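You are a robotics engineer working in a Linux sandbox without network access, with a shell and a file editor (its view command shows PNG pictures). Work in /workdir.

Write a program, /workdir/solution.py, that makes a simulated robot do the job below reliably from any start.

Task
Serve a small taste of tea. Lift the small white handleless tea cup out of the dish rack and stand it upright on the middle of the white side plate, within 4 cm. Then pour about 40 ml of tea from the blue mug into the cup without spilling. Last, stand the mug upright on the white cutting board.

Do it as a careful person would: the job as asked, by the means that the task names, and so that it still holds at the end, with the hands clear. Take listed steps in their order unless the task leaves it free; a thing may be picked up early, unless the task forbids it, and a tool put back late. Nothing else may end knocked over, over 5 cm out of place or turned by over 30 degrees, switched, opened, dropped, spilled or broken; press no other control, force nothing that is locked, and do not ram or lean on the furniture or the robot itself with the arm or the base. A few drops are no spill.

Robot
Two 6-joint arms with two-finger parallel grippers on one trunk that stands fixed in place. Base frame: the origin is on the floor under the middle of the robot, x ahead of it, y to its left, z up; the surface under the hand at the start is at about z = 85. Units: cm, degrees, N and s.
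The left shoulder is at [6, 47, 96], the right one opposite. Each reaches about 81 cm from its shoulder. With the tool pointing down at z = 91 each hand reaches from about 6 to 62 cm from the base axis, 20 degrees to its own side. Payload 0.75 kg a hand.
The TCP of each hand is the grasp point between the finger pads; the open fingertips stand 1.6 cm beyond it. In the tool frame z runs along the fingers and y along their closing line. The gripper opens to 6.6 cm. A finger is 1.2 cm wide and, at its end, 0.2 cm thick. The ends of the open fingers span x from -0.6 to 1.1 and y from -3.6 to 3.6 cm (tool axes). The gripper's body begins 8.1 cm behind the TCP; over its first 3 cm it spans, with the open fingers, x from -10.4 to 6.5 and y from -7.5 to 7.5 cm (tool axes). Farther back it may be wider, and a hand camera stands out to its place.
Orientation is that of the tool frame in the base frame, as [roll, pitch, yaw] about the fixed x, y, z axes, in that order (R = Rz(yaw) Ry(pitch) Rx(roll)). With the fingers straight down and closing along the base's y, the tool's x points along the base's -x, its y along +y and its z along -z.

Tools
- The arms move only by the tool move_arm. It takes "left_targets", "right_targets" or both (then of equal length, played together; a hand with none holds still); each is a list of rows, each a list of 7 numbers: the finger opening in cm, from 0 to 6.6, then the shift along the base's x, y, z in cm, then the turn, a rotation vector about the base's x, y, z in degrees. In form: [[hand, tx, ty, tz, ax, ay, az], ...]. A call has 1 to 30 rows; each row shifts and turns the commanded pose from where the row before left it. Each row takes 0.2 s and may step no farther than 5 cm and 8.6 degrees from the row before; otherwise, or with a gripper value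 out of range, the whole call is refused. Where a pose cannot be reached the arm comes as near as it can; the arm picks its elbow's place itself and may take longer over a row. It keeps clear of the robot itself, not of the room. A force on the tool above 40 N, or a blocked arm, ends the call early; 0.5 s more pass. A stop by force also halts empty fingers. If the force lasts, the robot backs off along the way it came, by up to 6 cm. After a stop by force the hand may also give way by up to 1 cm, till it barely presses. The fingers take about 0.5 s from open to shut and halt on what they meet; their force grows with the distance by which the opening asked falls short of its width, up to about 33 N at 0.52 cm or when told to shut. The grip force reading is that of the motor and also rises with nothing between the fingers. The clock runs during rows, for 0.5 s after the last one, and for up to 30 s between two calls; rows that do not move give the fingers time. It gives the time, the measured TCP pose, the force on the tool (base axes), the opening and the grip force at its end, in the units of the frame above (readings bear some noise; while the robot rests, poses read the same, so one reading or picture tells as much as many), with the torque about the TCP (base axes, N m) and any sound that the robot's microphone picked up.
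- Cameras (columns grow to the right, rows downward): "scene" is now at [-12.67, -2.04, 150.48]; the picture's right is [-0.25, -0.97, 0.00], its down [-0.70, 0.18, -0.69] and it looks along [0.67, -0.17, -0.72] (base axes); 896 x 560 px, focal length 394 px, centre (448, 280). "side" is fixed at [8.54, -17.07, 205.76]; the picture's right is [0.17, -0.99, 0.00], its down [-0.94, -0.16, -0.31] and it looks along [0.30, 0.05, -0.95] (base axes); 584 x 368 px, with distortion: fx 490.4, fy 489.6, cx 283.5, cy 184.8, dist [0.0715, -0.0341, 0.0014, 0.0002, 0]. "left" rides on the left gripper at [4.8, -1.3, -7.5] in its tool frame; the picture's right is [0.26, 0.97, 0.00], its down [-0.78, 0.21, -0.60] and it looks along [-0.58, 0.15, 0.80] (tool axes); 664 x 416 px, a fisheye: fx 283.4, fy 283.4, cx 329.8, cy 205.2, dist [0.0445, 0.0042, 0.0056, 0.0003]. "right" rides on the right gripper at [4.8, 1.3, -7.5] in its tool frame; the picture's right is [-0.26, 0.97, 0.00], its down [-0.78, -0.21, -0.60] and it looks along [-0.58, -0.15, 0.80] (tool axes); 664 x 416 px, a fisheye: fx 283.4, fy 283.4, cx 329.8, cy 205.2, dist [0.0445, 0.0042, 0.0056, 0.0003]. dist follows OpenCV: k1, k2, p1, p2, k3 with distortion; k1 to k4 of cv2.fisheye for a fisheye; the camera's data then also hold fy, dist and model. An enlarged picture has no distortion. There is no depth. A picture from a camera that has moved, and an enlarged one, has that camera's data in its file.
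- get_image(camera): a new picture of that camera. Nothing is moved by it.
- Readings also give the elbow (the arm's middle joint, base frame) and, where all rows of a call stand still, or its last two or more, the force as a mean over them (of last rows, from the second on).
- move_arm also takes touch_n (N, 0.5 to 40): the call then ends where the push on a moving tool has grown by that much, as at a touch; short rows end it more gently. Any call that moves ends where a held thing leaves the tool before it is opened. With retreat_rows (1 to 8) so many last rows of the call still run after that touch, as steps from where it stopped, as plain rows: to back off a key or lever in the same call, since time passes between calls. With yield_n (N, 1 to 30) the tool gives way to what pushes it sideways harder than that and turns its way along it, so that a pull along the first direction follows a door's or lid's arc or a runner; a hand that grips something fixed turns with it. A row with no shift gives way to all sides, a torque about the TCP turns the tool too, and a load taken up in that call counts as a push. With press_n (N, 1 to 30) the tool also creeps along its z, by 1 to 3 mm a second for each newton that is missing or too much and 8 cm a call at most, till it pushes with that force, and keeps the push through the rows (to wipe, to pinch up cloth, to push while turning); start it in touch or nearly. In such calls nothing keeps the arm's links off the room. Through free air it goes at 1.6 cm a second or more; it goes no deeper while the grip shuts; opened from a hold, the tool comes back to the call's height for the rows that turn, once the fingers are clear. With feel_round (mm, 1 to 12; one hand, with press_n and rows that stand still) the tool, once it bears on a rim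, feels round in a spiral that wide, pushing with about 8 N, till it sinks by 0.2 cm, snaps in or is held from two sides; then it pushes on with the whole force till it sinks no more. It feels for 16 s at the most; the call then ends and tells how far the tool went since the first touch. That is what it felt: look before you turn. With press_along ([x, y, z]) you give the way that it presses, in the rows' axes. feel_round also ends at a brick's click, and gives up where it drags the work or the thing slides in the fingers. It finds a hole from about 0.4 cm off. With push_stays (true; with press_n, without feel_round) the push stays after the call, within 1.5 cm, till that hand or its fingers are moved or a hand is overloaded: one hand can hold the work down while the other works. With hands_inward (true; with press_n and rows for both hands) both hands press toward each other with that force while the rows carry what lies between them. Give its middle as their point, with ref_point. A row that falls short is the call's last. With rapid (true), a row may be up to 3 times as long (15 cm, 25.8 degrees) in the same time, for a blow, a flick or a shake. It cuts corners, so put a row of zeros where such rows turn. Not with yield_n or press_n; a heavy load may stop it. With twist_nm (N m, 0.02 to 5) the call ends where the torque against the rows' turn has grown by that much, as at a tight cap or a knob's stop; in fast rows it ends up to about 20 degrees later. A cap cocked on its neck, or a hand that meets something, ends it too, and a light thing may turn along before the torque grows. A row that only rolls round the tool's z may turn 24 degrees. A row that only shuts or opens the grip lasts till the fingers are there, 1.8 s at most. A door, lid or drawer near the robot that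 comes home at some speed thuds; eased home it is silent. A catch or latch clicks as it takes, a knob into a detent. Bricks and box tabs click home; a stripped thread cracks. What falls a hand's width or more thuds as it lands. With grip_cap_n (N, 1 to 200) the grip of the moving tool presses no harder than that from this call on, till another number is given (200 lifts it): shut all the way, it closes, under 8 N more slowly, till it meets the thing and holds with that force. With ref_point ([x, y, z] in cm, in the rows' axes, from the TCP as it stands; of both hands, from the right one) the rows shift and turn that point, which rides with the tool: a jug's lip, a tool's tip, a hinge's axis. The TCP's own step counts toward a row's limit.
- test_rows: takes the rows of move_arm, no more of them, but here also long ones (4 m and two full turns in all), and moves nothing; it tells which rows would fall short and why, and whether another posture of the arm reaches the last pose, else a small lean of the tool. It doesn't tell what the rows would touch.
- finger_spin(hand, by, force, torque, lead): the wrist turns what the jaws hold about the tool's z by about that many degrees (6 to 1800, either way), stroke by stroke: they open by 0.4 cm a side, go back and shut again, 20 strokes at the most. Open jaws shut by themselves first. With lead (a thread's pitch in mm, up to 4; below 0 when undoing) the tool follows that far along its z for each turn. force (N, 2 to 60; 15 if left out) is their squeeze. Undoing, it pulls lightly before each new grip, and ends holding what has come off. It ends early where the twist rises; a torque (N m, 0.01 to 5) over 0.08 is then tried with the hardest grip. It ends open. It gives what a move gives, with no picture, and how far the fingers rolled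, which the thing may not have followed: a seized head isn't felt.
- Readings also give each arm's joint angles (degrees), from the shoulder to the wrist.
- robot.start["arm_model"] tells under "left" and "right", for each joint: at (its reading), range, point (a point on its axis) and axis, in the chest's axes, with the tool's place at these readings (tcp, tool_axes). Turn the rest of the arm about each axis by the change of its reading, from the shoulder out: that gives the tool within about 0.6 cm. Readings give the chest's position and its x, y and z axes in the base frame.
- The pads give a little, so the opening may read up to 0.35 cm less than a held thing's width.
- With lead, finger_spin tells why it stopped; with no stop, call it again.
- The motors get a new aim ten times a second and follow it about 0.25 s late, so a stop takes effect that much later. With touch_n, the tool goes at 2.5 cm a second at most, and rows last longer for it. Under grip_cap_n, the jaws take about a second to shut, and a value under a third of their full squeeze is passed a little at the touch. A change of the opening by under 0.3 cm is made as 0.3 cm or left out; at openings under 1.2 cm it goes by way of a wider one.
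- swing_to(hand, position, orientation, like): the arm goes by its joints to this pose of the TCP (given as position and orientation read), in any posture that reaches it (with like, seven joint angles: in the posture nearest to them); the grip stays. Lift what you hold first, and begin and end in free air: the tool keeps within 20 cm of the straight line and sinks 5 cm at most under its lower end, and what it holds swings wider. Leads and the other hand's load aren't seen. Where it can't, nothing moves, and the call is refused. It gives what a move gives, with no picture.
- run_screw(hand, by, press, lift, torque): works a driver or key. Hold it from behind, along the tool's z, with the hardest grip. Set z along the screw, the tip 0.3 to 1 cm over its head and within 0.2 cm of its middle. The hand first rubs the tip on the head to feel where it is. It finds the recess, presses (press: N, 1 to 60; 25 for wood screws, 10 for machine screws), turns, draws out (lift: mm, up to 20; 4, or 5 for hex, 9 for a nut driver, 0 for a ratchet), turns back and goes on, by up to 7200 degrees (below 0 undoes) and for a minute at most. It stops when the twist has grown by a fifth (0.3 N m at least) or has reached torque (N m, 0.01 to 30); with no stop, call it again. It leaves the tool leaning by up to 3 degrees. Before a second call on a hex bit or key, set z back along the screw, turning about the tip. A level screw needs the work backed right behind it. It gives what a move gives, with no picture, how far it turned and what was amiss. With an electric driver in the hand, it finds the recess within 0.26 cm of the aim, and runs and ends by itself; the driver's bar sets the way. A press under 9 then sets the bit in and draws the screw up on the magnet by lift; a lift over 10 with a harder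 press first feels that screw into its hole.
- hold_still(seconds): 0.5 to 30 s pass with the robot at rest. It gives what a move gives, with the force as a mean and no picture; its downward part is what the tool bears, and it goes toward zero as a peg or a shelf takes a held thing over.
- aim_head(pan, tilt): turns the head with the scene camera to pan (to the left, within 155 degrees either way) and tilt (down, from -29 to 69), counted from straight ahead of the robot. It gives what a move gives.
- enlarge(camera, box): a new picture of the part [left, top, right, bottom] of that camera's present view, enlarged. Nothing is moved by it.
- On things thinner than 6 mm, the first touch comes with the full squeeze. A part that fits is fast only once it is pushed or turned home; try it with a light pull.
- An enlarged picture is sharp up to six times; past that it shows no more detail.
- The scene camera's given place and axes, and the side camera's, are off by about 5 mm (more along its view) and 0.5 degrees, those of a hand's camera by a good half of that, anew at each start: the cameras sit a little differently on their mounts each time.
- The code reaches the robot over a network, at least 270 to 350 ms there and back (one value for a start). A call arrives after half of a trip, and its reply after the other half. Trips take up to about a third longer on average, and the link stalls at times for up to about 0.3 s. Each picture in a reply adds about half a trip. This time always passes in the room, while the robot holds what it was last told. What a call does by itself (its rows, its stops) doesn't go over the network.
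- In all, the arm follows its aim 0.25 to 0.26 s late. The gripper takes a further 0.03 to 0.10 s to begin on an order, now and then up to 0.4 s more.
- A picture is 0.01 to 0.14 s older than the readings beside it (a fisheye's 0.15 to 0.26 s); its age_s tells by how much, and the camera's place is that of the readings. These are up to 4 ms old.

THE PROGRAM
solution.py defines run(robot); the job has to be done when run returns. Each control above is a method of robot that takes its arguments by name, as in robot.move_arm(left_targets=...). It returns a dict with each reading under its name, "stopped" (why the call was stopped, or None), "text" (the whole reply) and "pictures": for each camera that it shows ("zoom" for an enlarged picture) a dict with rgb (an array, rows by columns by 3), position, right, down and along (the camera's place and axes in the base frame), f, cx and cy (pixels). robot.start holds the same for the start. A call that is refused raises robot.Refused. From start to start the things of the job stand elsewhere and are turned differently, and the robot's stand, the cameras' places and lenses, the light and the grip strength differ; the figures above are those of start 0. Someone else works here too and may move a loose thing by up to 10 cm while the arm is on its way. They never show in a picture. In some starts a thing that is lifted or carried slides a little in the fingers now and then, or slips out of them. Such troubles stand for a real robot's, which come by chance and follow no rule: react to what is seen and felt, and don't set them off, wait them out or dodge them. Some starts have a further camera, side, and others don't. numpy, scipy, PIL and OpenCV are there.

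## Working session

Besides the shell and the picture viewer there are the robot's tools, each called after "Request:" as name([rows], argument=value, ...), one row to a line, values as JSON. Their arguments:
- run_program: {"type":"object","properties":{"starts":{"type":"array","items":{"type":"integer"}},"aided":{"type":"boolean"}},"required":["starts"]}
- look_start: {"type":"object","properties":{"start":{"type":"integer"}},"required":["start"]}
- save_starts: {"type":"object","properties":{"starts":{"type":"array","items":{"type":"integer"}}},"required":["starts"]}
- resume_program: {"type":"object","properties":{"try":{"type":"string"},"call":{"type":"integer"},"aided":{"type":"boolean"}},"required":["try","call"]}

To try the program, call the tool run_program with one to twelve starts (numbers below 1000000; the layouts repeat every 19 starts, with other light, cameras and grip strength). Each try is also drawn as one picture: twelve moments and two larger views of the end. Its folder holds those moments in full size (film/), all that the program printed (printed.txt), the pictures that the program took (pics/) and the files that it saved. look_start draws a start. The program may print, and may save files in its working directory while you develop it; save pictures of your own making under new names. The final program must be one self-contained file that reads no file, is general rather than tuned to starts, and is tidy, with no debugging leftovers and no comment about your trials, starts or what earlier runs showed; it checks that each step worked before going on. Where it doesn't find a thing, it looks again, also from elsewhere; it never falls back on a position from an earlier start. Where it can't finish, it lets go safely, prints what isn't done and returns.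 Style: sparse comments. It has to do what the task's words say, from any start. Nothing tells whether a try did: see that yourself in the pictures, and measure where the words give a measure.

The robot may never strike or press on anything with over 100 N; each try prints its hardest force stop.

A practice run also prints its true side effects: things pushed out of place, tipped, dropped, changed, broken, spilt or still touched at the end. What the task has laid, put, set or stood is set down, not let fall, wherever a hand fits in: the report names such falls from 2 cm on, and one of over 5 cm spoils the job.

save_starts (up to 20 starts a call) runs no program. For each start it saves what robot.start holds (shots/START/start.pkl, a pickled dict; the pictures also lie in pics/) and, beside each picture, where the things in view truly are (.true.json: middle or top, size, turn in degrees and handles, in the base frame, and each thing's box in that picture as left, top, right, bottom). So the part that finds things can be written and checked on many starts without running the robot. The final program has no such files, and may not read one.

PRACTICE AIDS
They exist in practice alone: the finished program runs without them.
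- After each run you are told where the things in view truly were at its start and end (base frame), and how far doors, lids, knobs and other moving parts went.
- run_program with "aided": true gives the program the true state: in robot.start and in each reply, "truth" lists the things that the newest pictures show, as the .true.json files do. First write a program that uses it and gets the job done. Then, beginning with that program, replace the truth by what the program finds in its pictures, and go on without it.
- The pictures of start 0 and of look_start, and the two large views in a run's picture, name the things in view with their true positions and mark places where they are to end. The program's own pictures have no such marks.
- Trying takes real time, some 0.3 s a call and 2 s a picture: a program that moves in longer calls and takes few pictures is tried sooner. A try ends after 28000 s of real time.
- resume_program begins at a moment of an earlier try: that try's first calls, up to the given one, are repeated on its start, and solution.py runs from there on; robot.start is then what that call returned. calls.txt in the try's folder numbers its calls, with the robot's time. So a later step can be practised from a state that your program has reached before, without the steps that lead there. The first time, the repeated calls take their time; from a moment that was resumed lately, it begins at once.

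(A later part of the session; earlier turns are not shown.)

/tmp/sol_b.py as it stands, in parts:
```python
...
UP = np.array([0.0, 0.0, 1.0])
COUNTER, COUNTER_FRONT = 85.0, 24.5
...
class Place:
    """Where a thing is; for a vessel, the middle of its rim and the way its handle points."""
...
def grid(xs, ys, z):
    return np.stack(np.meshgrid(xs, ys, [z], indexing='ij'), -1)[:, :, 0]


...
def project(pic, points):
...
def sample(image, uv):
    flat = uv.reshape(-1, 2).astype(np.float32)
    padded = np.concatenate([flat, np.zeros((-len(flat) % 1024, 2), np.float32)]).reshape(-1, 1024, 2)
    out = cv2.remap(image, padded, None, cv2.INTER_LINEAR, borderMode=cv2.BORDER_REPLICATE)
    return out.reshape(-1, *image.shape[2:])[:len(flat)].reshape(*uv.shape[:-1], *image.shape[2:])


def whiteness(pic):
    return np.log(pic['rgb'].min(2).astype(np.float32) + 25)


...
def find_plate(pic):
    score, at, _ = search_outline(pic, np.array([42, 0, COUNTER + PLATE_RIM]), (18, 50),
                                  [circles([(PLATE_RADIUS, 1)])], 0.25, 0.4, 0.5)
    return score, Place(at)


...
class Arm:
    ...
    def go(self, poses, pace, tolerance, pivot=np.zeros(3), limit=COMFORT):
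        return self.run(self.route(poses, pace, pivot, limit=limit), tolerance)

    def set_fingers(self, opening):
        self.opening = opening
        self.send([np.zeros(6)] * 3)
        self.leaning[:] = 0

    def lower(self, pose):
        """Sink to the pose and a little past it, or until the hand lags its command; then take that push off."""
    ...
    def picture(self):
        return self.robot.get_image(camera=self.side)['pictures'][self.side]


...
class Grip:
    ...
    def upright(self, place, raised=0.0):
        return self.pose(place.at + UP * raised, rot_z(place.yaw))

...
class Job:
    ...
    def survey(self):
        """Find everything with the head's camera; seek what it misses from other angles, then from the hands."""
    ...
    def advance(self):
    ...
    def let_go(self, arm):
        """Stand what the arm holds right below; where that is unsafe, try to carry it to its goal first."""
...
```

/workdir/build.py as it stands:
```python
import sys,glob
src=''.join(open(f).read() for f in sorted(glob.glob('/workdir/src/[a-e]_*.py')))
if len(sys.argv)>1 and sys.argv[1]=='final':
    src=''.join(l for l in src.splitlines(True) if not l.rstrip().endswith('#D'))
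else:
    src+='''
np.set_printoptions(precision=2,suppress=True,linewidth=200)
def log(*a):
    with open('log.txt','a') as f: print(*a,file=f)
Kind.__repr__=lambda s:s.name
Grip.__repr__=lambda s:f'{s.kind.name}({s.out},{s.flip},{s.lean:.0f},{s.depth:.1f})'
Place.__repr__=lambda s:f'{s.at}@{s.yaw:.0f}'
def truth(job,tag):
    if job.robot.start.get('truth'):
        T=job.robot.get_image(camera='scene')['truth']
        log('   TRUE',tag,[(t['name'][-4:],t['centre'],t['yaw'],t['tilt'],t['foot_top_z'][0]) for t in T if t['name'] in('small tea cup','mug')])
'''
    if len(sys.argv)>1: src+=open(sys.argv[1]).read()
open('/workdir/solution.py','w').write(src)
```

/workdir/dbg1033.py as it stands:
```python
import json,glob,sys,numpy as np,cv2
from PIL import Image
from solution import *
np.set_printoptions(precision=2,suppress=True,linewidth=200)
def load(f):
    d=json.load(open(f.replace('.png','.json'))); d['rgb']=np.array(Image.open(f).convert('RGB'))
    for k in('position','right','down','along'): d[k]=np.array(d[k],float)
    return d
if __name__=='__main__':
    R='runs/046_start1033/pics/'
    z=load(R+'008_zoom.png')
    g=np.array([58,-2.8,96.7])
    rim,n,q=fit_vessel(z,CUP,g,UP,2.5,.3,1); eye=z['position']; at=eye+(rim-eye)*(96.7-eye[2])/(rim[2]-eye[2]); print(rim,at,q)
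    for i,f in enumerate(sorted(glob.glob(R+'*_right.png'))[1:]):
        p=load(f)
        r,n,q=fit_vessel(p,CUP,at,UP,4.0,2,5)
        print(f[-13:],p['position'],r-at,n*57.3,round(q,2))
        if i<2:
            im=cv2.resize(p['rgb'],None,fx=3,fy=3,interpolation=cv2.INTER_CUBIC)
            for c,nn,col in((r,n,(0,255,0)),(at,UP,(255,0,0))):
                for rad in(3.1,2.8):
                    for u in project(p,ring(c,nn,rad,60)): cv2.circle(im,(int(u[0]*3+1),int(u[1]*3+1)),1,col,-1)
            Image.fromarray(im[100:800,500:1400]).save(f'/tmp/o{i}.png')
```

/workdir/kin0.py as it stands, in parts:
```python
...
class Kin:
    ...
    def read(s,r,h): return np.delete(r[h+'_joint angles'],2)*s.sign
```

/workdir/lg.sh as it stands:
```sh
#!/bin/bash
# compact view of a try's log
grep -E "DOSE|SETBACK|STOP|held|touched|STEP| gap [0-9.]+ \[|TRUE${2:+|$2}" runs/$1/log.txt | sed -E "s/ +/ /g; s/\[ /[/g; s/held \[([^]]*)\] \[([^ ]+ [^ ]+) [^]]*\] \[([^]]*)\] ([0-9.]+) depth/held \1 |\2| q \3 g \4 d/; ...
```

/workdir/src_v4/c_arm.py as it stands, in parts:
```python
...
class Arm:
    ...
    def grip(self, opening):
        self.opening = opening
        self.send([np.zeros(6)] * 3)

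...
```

```bash
cd /workdir; cat > hand_err.py <<'E'
import glob,re,numpy as np
np.set_printoptions(precision=1,suppress=True)
def vec(s): return np.array([float(v) for v in s.split()])
for f in sorted(glob.glob('runs/0[45]*/log.txt')):
    L=open(f).read().splitlines(); off=None
    for i,l in enumerate(L):
        m=re.match(r'\s+offset \[(.*)\]',l)
        if m: off=vec(m[1])
        m=re.match(r'carry (cup|mug)\((\S+)\) (\S+) \[(.*)\]@',l)
        if m and float(m[3])>20:
            goal=vec(m[4]); got=None
            for k in L[i+1:]:
                if k.startswith('carry') or 'SETBACK' in k: break
                e=re.match(r'\s+examine '+m[1]+r' \[(.*?)\] \[(.*?)\] (\S+)',k)
                if e and float(e[3])>.35: got=vec(e[2]); break
            if got is not None: print(f[5:-8],int(re.search(r'start(\d+)',f)[1])%19,m[1],m[2],m[3],'goal',goal[:2],'err',(got-goal)[:2],'off',off[:2])
E
python3 hand_err.py | tail -70
```

```text
045_start1012 5 cup 132,1,24,0.4 24.7 goal [29.6  6. ] err [-1.   0.3] off [-1. -1.]
045_start1012 5 mug 120,-1,0,4.3 21.6 goal [30.9  1. ] err [-1.2  0.6] off [-0.5  0.3]
045_start1022 15 cup 132,1,35,0.2 20.9 goal [30.4  0. ] err [-1.  -0.9] off [-0.8  0.2]
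045_start1022 15 mug 60,1,0,3.7 20.9 goal [30.9  0. ] err [-1.1 -0.2] off [-0.5 -0.1]
045_start1022 15 mug -60,-1,0,3.0 21.7 goal [31.3  3. ] err [-1.5  0.7] off [-0.9  0.9]
045_start1022 15 mug -90,-1,0,2.4 21.8 goal [31.1  2. ] err [-1.6  0.1] off [-0.7  0.2]
045_start1022 15 mug -90,-1,0,3.3 21.7 goal [31.1  2. ] err [-0.9  0.2] off [-0.7  0.3]
045_start1023 16 mug -60,1,0,4.1 22.1 goal [30.5 -4. ] err [ 0.3 -0. ] off [-1.1 -0.2]
045_start1023 16 mug -75,-1,0,3.8 23.6 goal [29.3 -4. ] err [0.8 0.3] off [ 0.1 -0.4]
045_start1024 17 cup 132,1,36,1.0 21.0 goal [30.1  0. ] err [-0.6  0.4] off [-0.5 -0. ]
045_start1024 17 mug 126,1,0,4.2 21.2 goal [30.7  0. ] err [-0.3 -0.3] off [-0.3 -0.2]
045_start1024 17 mug 120,-1,0,4.0 21.4 goal [30.8  0. ] err [-0.2  0.5] off [-0.4  1.8]
045_start1025 18 cup 132,1,24,0.4 23.0 goal [28.  0.] err [1.2 0.3] off [ 1.6 -1.2]
045_start1025 18 mug 148,1,0,3.9 21.5 goal [29.7 -1. ] err [ 0.4 -0.2] off [ 0.7 -1.2]
045_start1025 18 mug 105,-1,0,3.1 22.2 goal [28.3 -1. ] err [0.2 0.7] off [1.1 0.5]
045_start1026 0 mug -148,-1,0,4.1 24.7 goal [28.7 -6. ] err [ 0.3 -0.4] off [0.7 0.3]
045_start1026 0 mug -90,-1,0,3.2 26.9 goal [28.6 -6. ] err [0.2 0.3] off [0.8 0.7]
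045_start1027 1 mug 82,-1,0,3.8 21.3 goal [30.6 -1. ] err [-0.2  0.2] off [-0.2  1.3]
045_start1027 1 mug -60,-1,0,3.9 22.1 goal [29.5  0. ] err [-0.5  0.8] off [-0.1  2.1]
045_start1028 2 mug 148,-1,0,3.9 22.1 goal [30.4 -3. ] err [-0.3 -0.2] off [-0.  -1.3]
045_start1028 2 mug -75,-1,0,3.8 23.0 goal [30.3 -2. ] err [ 0.4 -0. ] off [ 0.1 -0.8]
045_start1029 3 mug 60,1,0,4.0 22.7 goal [30.5 -4. ] err [-1.3 -0.1] off [-1.1 -0.6]
045_start1029 3 mug 105,-1,0,3.6 23.4 goal [29.9 -4. ] err [0.4 0.1] off [-0.5  0.4]
045_start1030 4 cup 132,1,40,1.2 25.7 goal [27.5  9. ] err [0.3 0.2] off [ 1.1 -0.6]
045_start1030 4 mug 120,-1,0,2.7 21.8 goal [30.6  0. ] err [-0.9  1.2] off [-0.2 -0.7]
045_start1031 5 cup 132,1,42,1.3 25.1 goal [28.4  5. ] err [2.2 1.7] off [0.1 0.1]
045_start1031 5 mug 120,-1,0,3.7 21.5 goal [29.6  0. ] err [-0.6  0.6] off [0.8 1.2]
045_start1032 6 mug -60,1,0,4.2 21.8 goal [29.3 -2. ] err [-0.2 -0.1] off [1.1 0.9]
045_start1032 6 mug -60,-1,0,3.8 22.8 goal [29.6 -2. ] err [-0.4  0.9] off [0.8 1.5]
047_start1033 7 cup 132,1,28,0.6 20.9 goal [27.3  0. ] err [ 1.5 -0.5] off [ 2.3 -0.7]
047_start1033 7 cup 180,1,0,3.2 20.9 goal [28.4  0. ] err [ 1.4 -0.2] off [ 1.2 -0.2]
047_start1033 7 mug 148,1,0,3.8 21.2 goal [29.2  0. ] err [ 2.  -0.7] off [ 1.2 -0.5]
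047_start1033 7 mug 105,-1,0,3.7 22.1 goal [28.6  0. ] err [0.6 0.4] off [0.8 0.3]
047_start1037 11 cup 132,1,41,1.3 25.6 goal [26.2 12. ] err [1.8 0.3] off [ 2.4 -1.8]
047_start1037 11 mug 60,-1,0,3.9 21.6 goal [30.5  0. ] err [0.7 1.1] off [-0.1  0.1]
```

```bash
cd /workdir; cp -r src src_v8; cat > t_1049.py <<'E'

_stand=Job.stand
def stand(self,arm,place):
    truth(self,'before stand')
    arm.lower(arm.holds.upright(place))
    truth(self,'lowered')
    grip, arm.holds = arm.holds, None
    arm.set_fingers(grip.opening)
    truth(self,'opened'); arm.picture()
    arm.go([(arm.position + UP * (grip.depth + 4.5), arm.axes)], 1, 1.5)
Job.stand=stand
def run(robot):
    job=Job(robot)
    for i in range(2):
        try:
            for arm in job.arms:
                if arm.holds: job.let_go(arm); truth(job,'left'); return
            job.survey(); truth(job,'start')
            job.advance(); truth(job,'stood'); break
        except Setback as s: print('Setback',s); truth(job,'setback')
E
python3 build.py t_1049.py
```

```text
(no output)
```

Request:
resume_program(try="052_start1049", call=59, aided=true)

```text
start 1049: the program ran to its end; ended at 142 s after 39 calls; force stops 0; side effects: none; picture: runs/053_start1049/film.png
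truly, at the start (base frame, cm): small tea cup middle [58.0, -2.8, 93.2], turned -90.0 degrees; side plate top [35.9, 23.6, 85.6], turned 72.0 degrees; mug middle [33.6, -1.6, 89.7], turned -42.0 degrees; board top [40.5, -36.7, 86.1], turned -3.0 degrees; beaded rice bowl middle [62.1, -11.3, 123.6], turned -60.0 degrees; plastic board middle [40.5, -36.7, 85.5], turned -3.0 degrees; dish rack middle [63.0, 0.8, 106.0], turned -90.0 degrees; beaded rice bowl middle [60.3, -12.8, 92.8], turned -90.0 degrees; side plate middle [35.9, 23.6, 86.0], turned 72.0 degrees; cream soup bowl middle [60.2, 6.5, 97.8], turned -90.0 degrees; cream soup bowl middle [60.2, 6.4, 96.4], turned -90.0 degrees; cream soup bowl middle [60.2, 6.5, 95.1], turned -90.0 degrees
truly, at the end (base frame, cm): small tea cup middle [30.0, 14.2, 88.5], turned -81.0 degrees; side plate top [37.1, 25.4, 85.6], turned 73.0 degrees; mug middle [33.6, -1.6, 89.7], turned -42.0 degrees; board top [40.5, -36.7, 86.1], turned -3.0 degrees; side plate middle [37.1, 25.4, 86.0], turned 73.0 degrees; plastic board middle [40.5, -36.7, 85.5], turned -3.0 degrees; cream soup bowl middle [60.2, 6.5, 95.1], turned -90.0 degrees; cream soup bowl middle [60.2, 6.4, 96.4], turned -90.0 degrees; cream soup bowl middle [60.2, 6.5, 97.8], turned -90.0 degrees; cream soup bowl middle [60.3, 6.5, 93.7], turned -90.0 degrees; cream soup bowl middle [60.2, 6.5, 92.4], turned -90.0 degrees; dish rack middle [63.0, 0.8, 106.0], turned -90.0 degrees; beaded rice bowl middle [60.3, -12.8, 92.8], turned -90.0 degrees; patterned side plate middle [69.1, -2.0, 94.6], turned -99.0 degrees; scrubbing brush middle [63.0, -52.7, 89.2], turned -90.0 degrees
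truly, parts that move: rice cooker heat dial turns from 210 (shut) to 0 (open) degrees: 210 at the start, 210 to 210 on the way, 210 at the end; left store cupboard door turns from 0 (shut) to 108 (open) degrees: 0 at the start, 0 to 0 on the way, 0 at the end
Setback the cup has slid in the fingers
Setback: the cup has slid in the fingers
```

```bash
cd /workdir; grep -v "sunk" runs/053_start1049/log.txt | cut -c1-220
```

```text
   plate 1.0 [35.75 23.5  87.  ]@0
   board 0.93 [ 40.5 -36.5  86.1]@175
   rack 0.88 [51.25  0.   85.  ]@0
   examine mug [32.  -0.5 94.5] [31.84 -0.58 95.07] 0.93
   mug [32.29 -0.57 94.5 ]@-40 tea 62.7 True
   cup search 0.28 [56.45 13.6  96.7 ]
   cup search 0.84 [27.4  9.  92.3]
   examine cup [27.4  9.  92. ] [27.64  9.07 92.02] 0.99
   TRUE start [(' cup', [27.7, 9.3, 88.5], -83.0, 0, 85.0), ('mug', [33.6, -1.6, 89.7], -42.0, 0, 85.0)]
STEP the cup on the middle of the plate
transfer [(0.9, cup(180,-1,0,3.2)), (inf, None)]
left at [24.9   8.92 96.38] miss [-0.14  0.16 -0.08] corr 0 q [-64  14  89   0  76  27] gap 6.59 t 105.2
   sight cup [-0.13 -0.98 -0.22] [-2.46  0.35 57.25] 0.83
   offset [-0.33 -0.95 -0.33]
left at [24.46  8.13 94.41] miss [-0.04 -0.01 -0.04] corr 0 q [-65  17  90   0  73  25] gap 2.59 t 107.2
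left at [24.24  8.   88.41] miss [0.18 0.12 0.06] corr 0 q [-65  21  96   0  63  25] gap 2.59 t 110.0
   gap 0.51 [-0.16 -0.11 -0.06]
left at [24.28  8.15 92.  ] miss [-0.02 -0.14 -0.09] corr 1 q [-65  18  93   0  69  25] gap 0.46 t 115.2
   TRUE taken [(' cup', [27.2, 9.1, 91.8], -88.0, 3, 88.1), ('mug', [33.6, -1.6, 89.7], -42.0, 0, 85.0)]
   held [-0.21 -0.33  0.03] [ -0.73  -1.23 -57.28] [0.5, 0.52, 0.2, 0.2] 0.46 depth 3.17
carry cup(180,-1,0,3.2) 0.9 [35.75 23.5  92.6 ]@20
   held [-0.08 -0.15  2.49] [ -3.8    1.53 -57.15] [0.22, 0.59, 0.58, 0.57] 0.38 depth 0.68
   TRUE setback [(' cup', [28.8, 12.1, 89.5], -82.0, 6, 85.6), ('mug', [33.6, -1.6, 89.7], -42.0, 0, 85.0)]
   held [-0.06 -0.14  0.  ] [ -3.84   1.66 -57.15] [0.57, 0.56, 0.25, 0.19] 0.38 depth 0.68
carry cup(180,-1,0,0.7) 0.9 [35.75 23.5  92.6 ]@20
   held [ 0.07 -0.12  1.66] [  4.61   2.63 -57.05] [0.5, 0.6, 0.58, 0.59] 0.38 depth -0.98
SETBACK in let_go the cup has slid in the fingers
left at [27.27 12.83 94.59] miss [-0.01 -0.03 -0.04] corr 0 q [-58  11  97   0  71  25] gap 0.38 t 125.1
   TRUE before stand [(' cup', [29.9, 14.0, 90.3], -78.0, 6, 86.3), ('mug', [33.6, -1.6, 89.7], -42.0, 0, 85.0)]
   touched [-0.12 -0.22  0.09]
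   TRUE lowered [(' cup', [30.1, 14.4, 88.6], -78.0, 2, 84.9), ('mug', [33.6, -1.6, 89.7], -42.0, 0, 85.0)]
   TRUE opened [(' cup', [30.0, 14.2, 88.5], -81.0, 0, 85.0), ('mug', [33.6, -1.6, 89.7], -42.0, 0, 85.0)]
left at [27.81 13.96 94.91] miss [ 0.07 -0.33  0.98] corr 0 q [-57  12  96   1  75  24] gap 2.59 t 141.4
   TRUE left [(' cup', [30.0, 14.2, 88.5], -81.0, 0, 85.0), ('mug', [33.6, -1.6, 89.7], -42.0, 0, 85.0)]
```

```bash
cd /workdir; cat > solution.py <<'E'
def run(robot):
    def show(tag):
        r=robot.get_image(camera='scene')
        print(tag,r['left_position'],r['left_opening'],[(t['centre'],t['tilt'],t['foot_top_z']) for t in r['truth'] if t['name']=='small tea cup'])
    show('now'); robot.get_image(camera='left')
    robot.move_arm(left_targets=[[2.6,0,0,0,0,0,0]]*3); show('opened'); robot.get_image(camera='left')
    for i in range(3):
        robot.move_arm(left_targets=[[2.6,0,0,1,0,0,0]]); show('up'); robot.get_image(camera='left')
E
```

```text
(no output)
```

Request:
resume_program(try="052_start1049", call=90, aided=true)

```text
start 1049: the program crashed; ended at 139 s after 1 calls; force stops 0; side effects: tea cup is still touched; picture: runs/054_start1049/film.png
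truly, at the start (base frame, cm): small tea cup middle [58.0, -2.8, 93.2], turned -90.0 degrees; side plate top [35.9, 23.6, 85.6], turned 72.0 degrees; mug middle [33.6, -1.6, 89.7], turned -42.0 degrees; board top [40.5, -36.7, 86.1], turned -3.0 degrees; beaded rice bowl middle [62.1, -11.3, 123.6], turned -60.0 degrees; plastic board middle [40.5, -36.7, 85.5], turned -3.0 degrees; dish rack middle [63.0, 0.8, 106.0], turned -90.0 degrees; beaded rice bowl middle [60.3, -12.8, 92.8], turned -90.0 degrees; side plate middle [35.9, 23.6, 86.0], turned 72.0 degrees; cream soup bowl middle [60.2, 6.5, 97.8], turned -90.0 degrees; cream soup bowl middle [60.2, 6.4, 96.4], turned -90.0 degrees; cream soup bowl middle [60.2, 6.5, 95.1], turned -90.0 degrees
truly, at the end (base frame, cm): small tea cup middle [29.4, 13.1, 90.6], turned -85.0 degrees; side plate top [35.9, 23.6, 85.6], turned 72.0 degrees; mug middle [33.6, -1.6, 89.7], turned -42.0 degrees; board top [40.5, -36.7, 86.1], turned -3.0 degrees; side plate middle [35.9, 23.6, 86.0], turned 72.0 degrees; plastic board middle [40.5, -36.7, 85.5], turned -3.0 degrees; cream soup bowl middle [60.2, 6.5, 92.4], turned -90.0 degrees; cream soup bowl middle [60.3, 6.5, 93.7], turned -90.0 degrees; cream soup bowl middle [60.2, 6.5, 95.1], turned -90.0 degrees; cream soup bowl middle [60.2, 6.4, 96.4], turned -90.0 degrees; cream soup bowl middle [60.2, 6.5, 97.8], turned -90.0 degrees; dish rack middle [63.0, 0.8, 106.0], turned -90.0 degrees; beaded rice bowl middle [60.3, -12.8, 92.8], turned -90.0 degrees; scrubbing brush middle [63.0, -52.7, 89.2], turned -90.0 degrees
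truly, parts that move: left store cupboard door turns from 0 (shut) to 108 (open) degrees: 0 at the start, 0 to 0 on the way, 0 at the end
Traceback (most recent call last):
  File "solution.py", line 5, in run
    show('now'); robot.get_image(camera='left')
    ~~~~^^^^^^^
  File "solution.py", line 4, in show
    print(tag,r['left_position'],r['left_opening'],[(t['centre'],t['tilt'],t['foot_top_z']) for t in r['truth'] if t['name']=='small tea cup'])
              ~^^^^^^^^^^^^^^^^^
KeyError: 'left_position'
```

```bash
cd /workdir; cp solution_final_b.py solution.py; ls runs | tail -2
```

```text
053_start1049
054_start1049
```

```bash
cd /workdir; cat > solution.py <<'E'
def run(robot):
    def show(tag,s):
        r=robot.get_image(camera='scene')
        print(tag,s.get('left_position'),s.get('left_opening'),[(t['centre'],t['tilt'],t['foot_top_z']) for t in r['truth'] if t['name']=='small tea cup'])
        robot.get_image(camera='left')
    show('now',robot.start)
    if robot.start.get('time',0)>135:
        show('opened',robot.move_arm(left_targets=[[2.6,0,0,0,0,0,0]]*3))
        for i in range(3):
            show('up',robot.move_arm(left_targets=[[2.6,0,0,1,0,0,0]]))
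E
```

```text
(no output)
```

Request:
resume_program(try="052_start1049", call=90, aided=true)

```text
start 1049: the program ran to its end; ended at 148 s after 14 calls; force stops 0; side effects: tea cup is still touched; picture: runs/055_start1049/film.png
truly, at the start (base frame, cm): small tea cup middle [58.0, -2.8, 93.2], turned -90.0 degrees; side plate top [35.9, 23.6, 85.6], turned 72.0 degrees; mug middle [33.6, -1.6, 89.7], turned -42.0 degrees; board top [40.5, -36.7, 86.1], turned -3.0 degrees; beaded rice bowl middle [62.1, -11.3, 123.6], turned -60.0 degrees; plastic board middle [40.5, -36.7, 85.5], turned -3.0 degrees; dish rack middle [63.0, 0.8, 106.0], turned -90.0 degrees; beaded rice bowl middle [60.3, -12.8, 92.8], turned -90.0 degrees; side plate middle [35.9, 23.6, 86.0], turned 72.0 degrees; cream soup bowl middle [60.2, 6.5, 97.8], turned -90.0 degrees; cream soup bowl middle [60.2, 6.4, 96.4], turned -90.0 degrees; cream soup bowl middle [60.2, 6.5, 95.1], turned -90.0 degrees
truly, at the end (base frame, cm): small tea cup middle [29.0, 12.6, 89.6], turned -83.0 degrees; side plate top [35.9, 23.6, 85.6], turned 71.0 degrees; mug middle [33.6, -1.6, 89.7], turned -42.0 degrees; board top [40.5, -36.7, 86.1], turned -3.0 degrees; side plate middle [35.9, 23.6, 86.0], turned 71.0 degrees; plastic board middle [40.5, -36.7, 85.5], turned -3.0 degrees; cream soup bowl middle [60.3, 6.5, 93.7], turned -90.0 degrees; cream soup bowl middle [60.2, 6.5, 95.1], turned -90.0 degrees; cream soup bowl middle [60.2, 6.5, 92.4], turned -90.0 degrees; cream soup bowl middle [60.2, 6.4, 96.4], turned -90.0 degrees; cream soup bowl middle [60.2, 6.5, 97.8], turned -90.0 degrees; dish rack middle [63.0, 0.8, 106.0], turned -90.0 degrees; beaded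 rice bowl middle [60.3, -12.8, 92.8], turned -90.0 degrees; scrubbing brush middle [63.0, -52.7, 89.2], turned -90.0 degrees; patterned side plate middle [69.1, -2.0, 94.6], turned -99.0 degrees
now [26.55, 11.89, 90.91] 0.43 [([29.4, 13.1, 90.6], 3, [86.9, 94.3])]
opened [26.49, 11.9, 91.0] 2.62 [([29.1, 12.9, 90.0], 12, [85.7, 94.3])]
up [26.5, 11.93, 91.45] 2.65 [([29.1, 12.8, 89.9], 13, [85.5, 94.3])]
up [26.43, 11.94, 91.98] 2.65 [([29.1, 12.8, 89.8], 15, [85.3, 94.3])]
up [26.53, 11.88, 92.9] 2.65 [([29.0, 12.6, 89.7], 18, [85.0, 94.3])]
```

Request:
resume_program(try="052_start1049", call=72, aided=true)

```text
start 1049: the program ran to its end; ended at 118 s after 2 calls; force stops 0; side effects: tea cup is still touched; picture: runs/056_start1049/film.png
truly, at the start (base frame, cm): small tea cup middle [58.0, -2.8, 93.2], turned -90.0 degrees; side plate top [35.9, 23.6, 85.6], turned 72.0 degrees; mug middle [33.6, -1.6, 89.7], turned -42.0 degrees; board top [40.5, -36.7, 86.1], turned -3.0 degrees; beaded rice bowl middle [62.1, -11.3, 123.6], turned -60.0 degrees; plastic board middle [40.5, -36.7, 85.5], turned -3.0 degrees; dish rack middle [63.0, 0.8, 106.0], turned -90.0 degrees; beaded rice bowl middle [60.3, -12.8, 92.8], turned -90.0 degrees; side plate middle [35.9, 23.6, 86.0], turned 72.0 degrees; cream soup bowl middle [60.2, 6.5, 97.8], turned -90.0 degrees; cream soup bowl middle [60.2, 6.4, 96.4], turned -90.0 degrees; cream soup bowl middle [60.2, 6.5, 95.1], turned -90.0 degrees
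truly, at the end (base frame, cm): small tea cup middle [28.8, 11.7, 92.0], turned -87.0 degrees; side plate top [35.9, 23.6, 85.6], turned 72.0 degrees; mug middle [33.6, -1.6, 89.7], turned -42.0 degrees; board top [40.5, -36.7, 86.1], turned -3.0 degrees; side plate middle [35.9, 23.6, 86.0], turned 72.0 degrees; plastic board middle [40.5, -36.7, 85.5], turned -3.0 degrees; cream soup bowl middle [60.2, 6.5, 92.4], turned -90.0 degrees; cream soup bowl middle [60.3, 6.5, 93.7], turned -90.0 degrees; cream soup bowl middle [60.2, 6.5, 95.1], turned -90.0 degrees; cream soup bowl middle [60.2, 6.4, 96.4], turned -90.0 degrees; cream soup bowl middle [60.2, 6.5, 97.8], turned -90.0 degrees; dish rack middle [63.0, 0.8, 106.0], turned -90.0 degrees; beaded rice bowl middle [60.3, -12.8, 92.8], turned -90.0 degrees; scrubbing brush middle [63.0, -52.7, 89.2], turned -90.0 degrees
truly, parts that move: left store cupboard door turns from 0 (shut) to 108 (open) degrees: 0 at the start, 0 to 0 on the way, 0 at the end
now [25.96, 10.6, 92.27] 0.43 [([28.8, 11.7, 92.0], 3, [88.3, 95.7])]
```

Request:
resume_program(try="052_start1049", call=75, aided=true)

```text
start 1049: the program ran to its end; ended at 121 s after 2 calls; force stops 0; side effects: tea cup is still touched; picture: runs/057_start1049/film.png
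truly, at the start (base frame, cm): small tea cup middle [58.0, -2.8, 93.2], turned -90.0 degrees; side plate top [35.9, 23.6, 85.6], turned 72.0 degrees; mug middle [33.6, -1.6, 89.7], turned -42.0 degrees; board top [40.5, -36.7, 86.1], turned -3.0 degrees; beaded rice bowl middle [62.1, -11.3, 123.6], turned -60.0 degrees; plastic board middle [40.5, -36.7, 85.5], turned -3.0 degrees; dish rack middle [63.0, 0.8, 106.0], turned -90.0 degrees; beaded rice bowl middle [60.3, -12.8, 92.8], turned -90.0 degrees; side plate middle [35.9, 23.6, 86.0], turned 72.0 degrees; cream soup bowl middle [60.2, 6.5, 97.8], turned -90.0 degrees; cream soup bowl middle [60.2, 6.4, 96.4], turned -90.0 degrees; cream soup bowl middle [60.2, 6.5, 95.1], turned -90.0 degrees
truly, at the end (base frame, cm): small tea cup middle [29.5, 12.8, 95.1], turned -85.0 degrees; side plate top [35.9, 23.6, 85.6], turned 72.0 degrees; mug middle [33.6, -1.6, 89.7], turned -42.0 degrees; board top [40.5, -36.7, 86.1], turned -3.0 degrees; side plate middle [35.9, 23.6, 86.0], turned 72.0 degrees; plastic board middle [40.5, -36.7, 85.5], turned -3.0 degrees; cream soup bowl middle [60.2, 6.4, 96.4], turned -90.0 degrees; cream soup bowl middle [60.2, 6.5, 95.1], turned -90.0 degrees; cream soup bowl middle [60.2, 6.5, 97.8], turned -90.0 degrees; cream soup bowl middle [60.3, 6.5, 93.7], turned -90.0 degrees; cream soup bowl middle [60.2, 6.5, 92.4], turned -90.0 degrees; dish rack middle [63.0, 0.8, 106.0], turned -90.0 degrees; beaded rice bowl middle [60.3, -12.8, 92.8], turned -90.0 degrees; patterned side plate middle [69.1, -2.0, 94.6], turned -99.0 degrees; scrubbing brush middle [63.0, -52.7, 89.2], turned -90.0 degrees
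now [26.65, 11.58, 95.37] 0.43 [([29.5, 12.8, 95.1], 3, [91.4, 98.8])]
```

```bash
cd /workdir; cp solution_final_b.py solution.py; ls runs | tail -4; ls runs/055*/pics runs/056*/pics
```

```text
054_start1049
055_start1049
056_start1049
057_start1049
runs/055_start1049/pics:
116_scene.json
116_scene.png
117_left.json
117_left.png
119_scene.json
119_scene.png
120_left.json
120_left.png
122_scene.json
122_scene.png
123_left.json
123_left.png
125_scene.json
125_scene.png
126_left.json
126_left.png
128_scene.json
128_scene.png
129_left.json
129_left.png

runs/056_start1049/pics:
094_scene.json
094_scene.png
095_left.json
095_left.png
```

```bash
cd /workdir; grep -l "slid\|left the tool\|not in the hand" runs/0[3-5]*/printed.txt | while read f; do d=$(dirname $f); s=${d##*start}; echo "$d L$((s%19)): $(grep -c slid $f) slid, $(grep -c 'left the tool\|not in the hand' $f) lost; $(tail -1 $f | cut -c1-40)"; done; for d in runs/045_start1022 runs/045_start1030; do echo $d; ./lg.sh ${d#runs/} carry | grep -E "held|SETB|carry|STEP" | sed -E 's/\|.*\| q .* g / g /' | cut -c1-90 | head -60; done
```

```text
runs/032_start107 L12: 0 slid, 2 lost; Done: about 38 ml in the cup.
runs/033_start107 L12: 1 slid, 0 lost; Done: about 42 ml in the cup.
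runs/033_start161 L9: 1 slid, 1 lost; Done: about 36 ml in the cup.
runs/033_start166 L14: 1 slid, 0 lost; Not done: the mug on the board
runs/033_start171 L0: 2 slid, 1 lost; Done: about 38 ml in the cup.
runs/033_start173 L2: 0 slid, 1 lost; Done: about 39 ml in the cup.
runs/035_start181 L10: 0 slid, 2 lost; Done: about 39 ml in the cup.
runs/035_start182 L11: 1 slid, 0 lost; Done: about 40 ml in the cup.
runs/035_start185 L14: 3 slid, 0 lost; Done: about 44 ml in the cup.
runs/037_start1002 L14: 1 slid, 0 lost; Done: about 40 ml in the cup.
runs/037_start1009 L2: 1 slid, 0 lost; Done: about 43 ml in the cup.
runs/038_start1011 L4: 1 slid, 4 lost; Done: about 40 ml in the cup.
runs/038_start1021 L14: 3 slid, 0 lost; Done: about 41 ml in the cup.
runs/045_start1022 L15: 1 slid, 0 lost; Done: about 39 ml in the cup.
runs/045_start1025 L18: 1 slid, 0 lost; Done: about 41 ml in the cup.
runs/045_start1031 L5: 1 slid, 0 lost; Done: about 38 ml in the cup.
runs/046_start1039 L13: 2 slid, 0 lost; Done: about 38 ml in the cup.
runs/048_start1002 L14: 0 slid, 1 lost; Setback the right arm stopped in row 6 (
runs/052_start1049 L4: 1 slid, 1 lost; Not done: the cup on the middle of the p
runs/052_start1050 L5: 1 slid, 0 lost; Done: about 36 ml in the cup.
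runs/052_start1056 L11: 1 slid, 0 lost; Done: about 38 ml in the cup.
runs/053_start1049 L4: 2 slid, 0 lost; Setback: the cup has slid in the fingers
runs/045_start1022
carry cup1321350.2 20.9 [30.38 0. 92. ]@15
SETBACK the cup is not where it was
 held 0.34 0.19 0.01  g 0.48 d 3.19
carry cup90103.2 0.9 [37.5 21.5 92.6]@20
 held 0.33 0.17 0.04  g 0.48 d 3.16
 held 0.3 0.21 0.02  g 0.48 d 3.14
 held 0.28 0.2 -0.   g 0.44 d 3.15
 held 0.28 0.19 -0.02  g 0.44 d 3.17
 held 0.3 0.28 0.11  g 0.48 d 3.69
carry mug60103.7 20.9 [30.93 0. 94.5 ]@193
 held 0.32 0.22 -0.02  g 0.48 d 3.71
 held 0.35 0.2 0.22  g 0.48 d 3.49
 held 0.33 0.21 -0.2   g 0.48 d 3.69
 held 0.1 -0.39 -0.31  g 0.41 d 4.11
 held 0.18 -0.29 0.12  g 0.41 d 3.99
 held 0.11 -0.18 0.48  g 0.33 d 3.51
 held 0. -0.19 0.   g 0.33 d 3.51
 held -0. -0.12 0.01  g 0.33 d 3.5
 held -0.06 -0.23 -0.04  g 0.33 d 3.54
 held 0. -0.24 -0.   g 0.33 d 3.54
 held -0.01 -0.27 0.03  g 0.33 d 3.51
 held -0.02 -0.28 -0.03  g 0.33 d 3.54
 held 0.09 -0.16 0.58  g 0.33 d 2.96
carry mug-60-103.0 21.7 [31.27 3. 94.5 ]@-47
 held 0.1 -0.19 0.04  g 0.33 d 2.93
 held 0.13 -0.14 -0.02  g 0.33 d 2.95
 held 0.16 -0.16 0.03  g 0.33 d 2.92
 held 0.43 -0.26 1.24  g 0.37 d 2.56
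SETBACK the mug has slid in the fingers
 held 0.26 -0.23 0.09  g 0.41 d 3.71
 held 0.05 -0.11 0.13  g 0.37 d 3.57
 held 0.02 -0.12 0.02  g 0.37 d 3.56
 held -0.05 -0.17 -0.03  g 0.37 d 3.58
 held -0. -0.17 -0.04  g 0.33 d 3.62
 held 0.01 -0.2 0.01  g 0.33 d 3.61
 held 0.03 -0.16 0.   g 0.33 d 3.61
 held 0.01 -0.23 0.05  g 0.33 d 3.57
 held -0. -0.2 -0.03  g 0.33 d 3.59
 held 0.11 -0.15 1.24  g 0.33 d 2.35
carry mug-90-102.4 21.8 [31.07 2. 94.5 ]@-47
 held 0.18 -0.13 -0.05  g 0.33 d 2.41
 held 0.21 -0.11 0.03  g 0.33 d 2.38
 held 0.23 -0.17 0.03  g 0.33 d 2.36
 held 0.29 -0.2 0.3   g 0.48 d 3.5
 held 0.21 -0.17 -0.03  g 0.48 d 3.52
 held 0.13 -0.18 0.01  g 0.48 d 3.51
 held -0.04 -0.15 0.19  g 0.41 d 3.33
 held -0.05 -0.17 -0.13  g 0.41 d 3.46
 held -0.03 -0.15 -0.   g 0.41 d 3.46
 held -0. -0.18 0.03  g 0.41 d 3.43
 held -0.02 -0.26 -0.   g 0.41 d 3.44
 held -0.05 -0.14 0.12  g 0.37 d 3.31
carry mug-90-103.3 21.7 [31.13 2. 94.5 ]@-47
 held -0. -0.19 -0.07  g 0.37 d 3.39
 held 0.19 -0.16 0.24  g 0.37 d 3.15
 held 0.17 -0.17 0.05  g 0.33 d 3.1
 held 0.46 0.37 1.1   g 0.37 d 2.7
carry mug-104102.7 0.9 [40. -37. 95.6]@270
 held 0.43 0.29 0.24  g 0.37 d 2.46
 held 0.42 0.27 -0.02  g 0.37 d 2.48
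runs/045_start1030
carry cup1321401.2 25.7 [27.52 9. 92. ]@345
 held -0.11 -0.42 -0.03  g 0.44 d 3.23
carry cup180-103.2 0.9 [35.25 24. 92.6 ]@20
 held -0.24 -0.38 0.16  g 0.34 d 3.07
 held -0.28 -0.32 0.01  g 0.34 d 3.06
 held -0.28 -0.34 -0.   g 0.34 d 3.06
 held -0.27 -0.34 -0.   g 0.34 d 3.07
 held -0.19 -0.43 -0.03  g 0.44 d 3.83
 held -0.08 -0.27 0.   g 0.44 d 3.82
 held -0.18 -0.17 -0.   g 0.44 d 3.82
 held -0.29 -0.24 -0.17  g 0.44 d 3.99
 held -0.31 -0.19 0.18  g 0.44 d 3.81
 held -0.32 -0.22 -0.04  g 0.44 d 3.86
 held -0.33 -0.19 0.06  g 0.39 d 3.79
 held -0.3 -0.15 0.06  g 0.39 d 3.73
 held -0.44 -0.15 0.28  g 0.34 d 3.44
 held -0.36 -0.15 0.78  g 0.34 d 2.66
carry mug120-102.7 21.8 [30.58 0. 94.5 ]@-298
 held -0.33 -0.15 -0.07  g 0.34 d 2.74
 held -0.28 0.13 0.2   g 0.34 d 2.54
 held -0.2 -0.16 -0.18  g 0.34 d 2.71
 held 0.1 -0. -0.45  g 0.49 d 4.25
carry mug126104.2 1.0 [39.5 -36.5 95.6]@30
 held 0.13 0.03 0.11  g 0.49 d 4.14
 held 0.1 0.06 0.05  g 0.49 d 4.08
 held 0.1 -0.02 -0.12  g 0.49 d 4.21
 held 0.08 0.06 -0.   g 0.49 d 4.21
 held 0.1 -0.04 0.14  g 0.49 d 4.07
 held 0.1 0.02 -0.06  g 0.49 d 4.13
 held 0.06 -0.01 0.05  g 0.49 d 4.08
 held 0.07 0.01 -0.04  g 0.49 d 4.12
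 held 0.07 0.03 -0.02  g 0.49 d 4.13
```

```bash
cd /workdir; cat ed.py; cat > edge3.py <<'E'
from dbg1033 import *
import pickle
z=load('runs/052_start1049/pics/078_zoom.png')
zs=np.arange(80,86,.02); P=np.array([[[25.95,y,zz] for y in np.arange(-0.5,2.5,.1)] for zz in zs])
p=np.median(sample(whiteness(z),project(z,P)),1); d=p[:-10]-p[10:]; print('face bottom z',zs[5:-5][d.argmax()])
def find_edge(pic):
    xs = np.arange(18, 36, 0.1)
    profile = np.median(sample(whiteness(pic), project(pic, grid(xs, np.arange(-15, 25.0), COUNTER - 2.5))), 1)
    fall = profile[:-10] - profile[10:]
    return fall.max(), Place(np.array([xs[5 + fall.argmax()], 0, COUNTER]))
print(find_edge(load('runs/052_start1049/pics/076_scene.png')))
res=[]
for f in sorted(glob.glob('shots/*/start.pkl')):
    st=pickle.load(open(f,'rb')); z=st['pictures']['scene']
    T=json.load(open(glob.glob(f[:-9]+'pics/*scene.true.json')[0]))['things']
    pl=[t for t in T if t['name']=='side plate' and 'top' in t]
    s,e=find_edge(z); sp,p=find_plate(z)
    res.append((s,e.at[0],e.at[0]-(p.at[0]-pl[0]['top'][0]) if pl and sp>.5 else np.nan))
res=np.array(res); print(np.nanpercentile(res,[0,5,50,95,100],axis=0))
res=[]
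for f in sorted(glob.glob('runs/0[45]*/pics/*_scene.png'))[::7]:
    s,e=find_edge(load(f)); res.append((s,e.at[0]))
    if s<.6 or abs(e.at[0]-26)>1.8: print(f,s,e.at)
res=np.array(res); print(len(res),np.nanpercentile(res,[0,5,50,95,100],axis=0))
E
python3 edge3.py
```

```text
def sub(f,*pairs):
    s=open(f).read()
    for a,b in zip(pairs[::2],pairs[1::2]):
        assert s.count(a)==1,(f,a,s.count(a)); s=s.replace(a,b)
    open(f,'w').write(s)
def between(f,a,b,new):
    s=open(f).read(); i=s.index(a); j=s.index(b,i) if b else len(s); open(f,'w').write(s[:i]+new+s[j:])
face bottom z 81.81999999999964
(np.float32(1.4137166), Place(at=array([25.6,  0. , 85. ]), yaw=0.0))
[[ 1.28 24.   25.25]
 [ 1.31 24.59 25.45]
 [ 1.38 25.5  25.7 ]
 [ 1.63 26.51 26.06]
 [ 1.88 27.3  26.45]]
runs/052_start1048/pics/005_scene.png 1.807373 [24.1  0.  85. ]
runs/052_start1048/pics/186_scene.png 1.767667 [24.1  0.  85. ]
102 [[ 1.29 24.1 ]
 [ 1.33 24.3 ]
 [ 1.38 25.5 ]
 [ 1.71 26.2 ]
 [ 1.81 26.6 ]]
```

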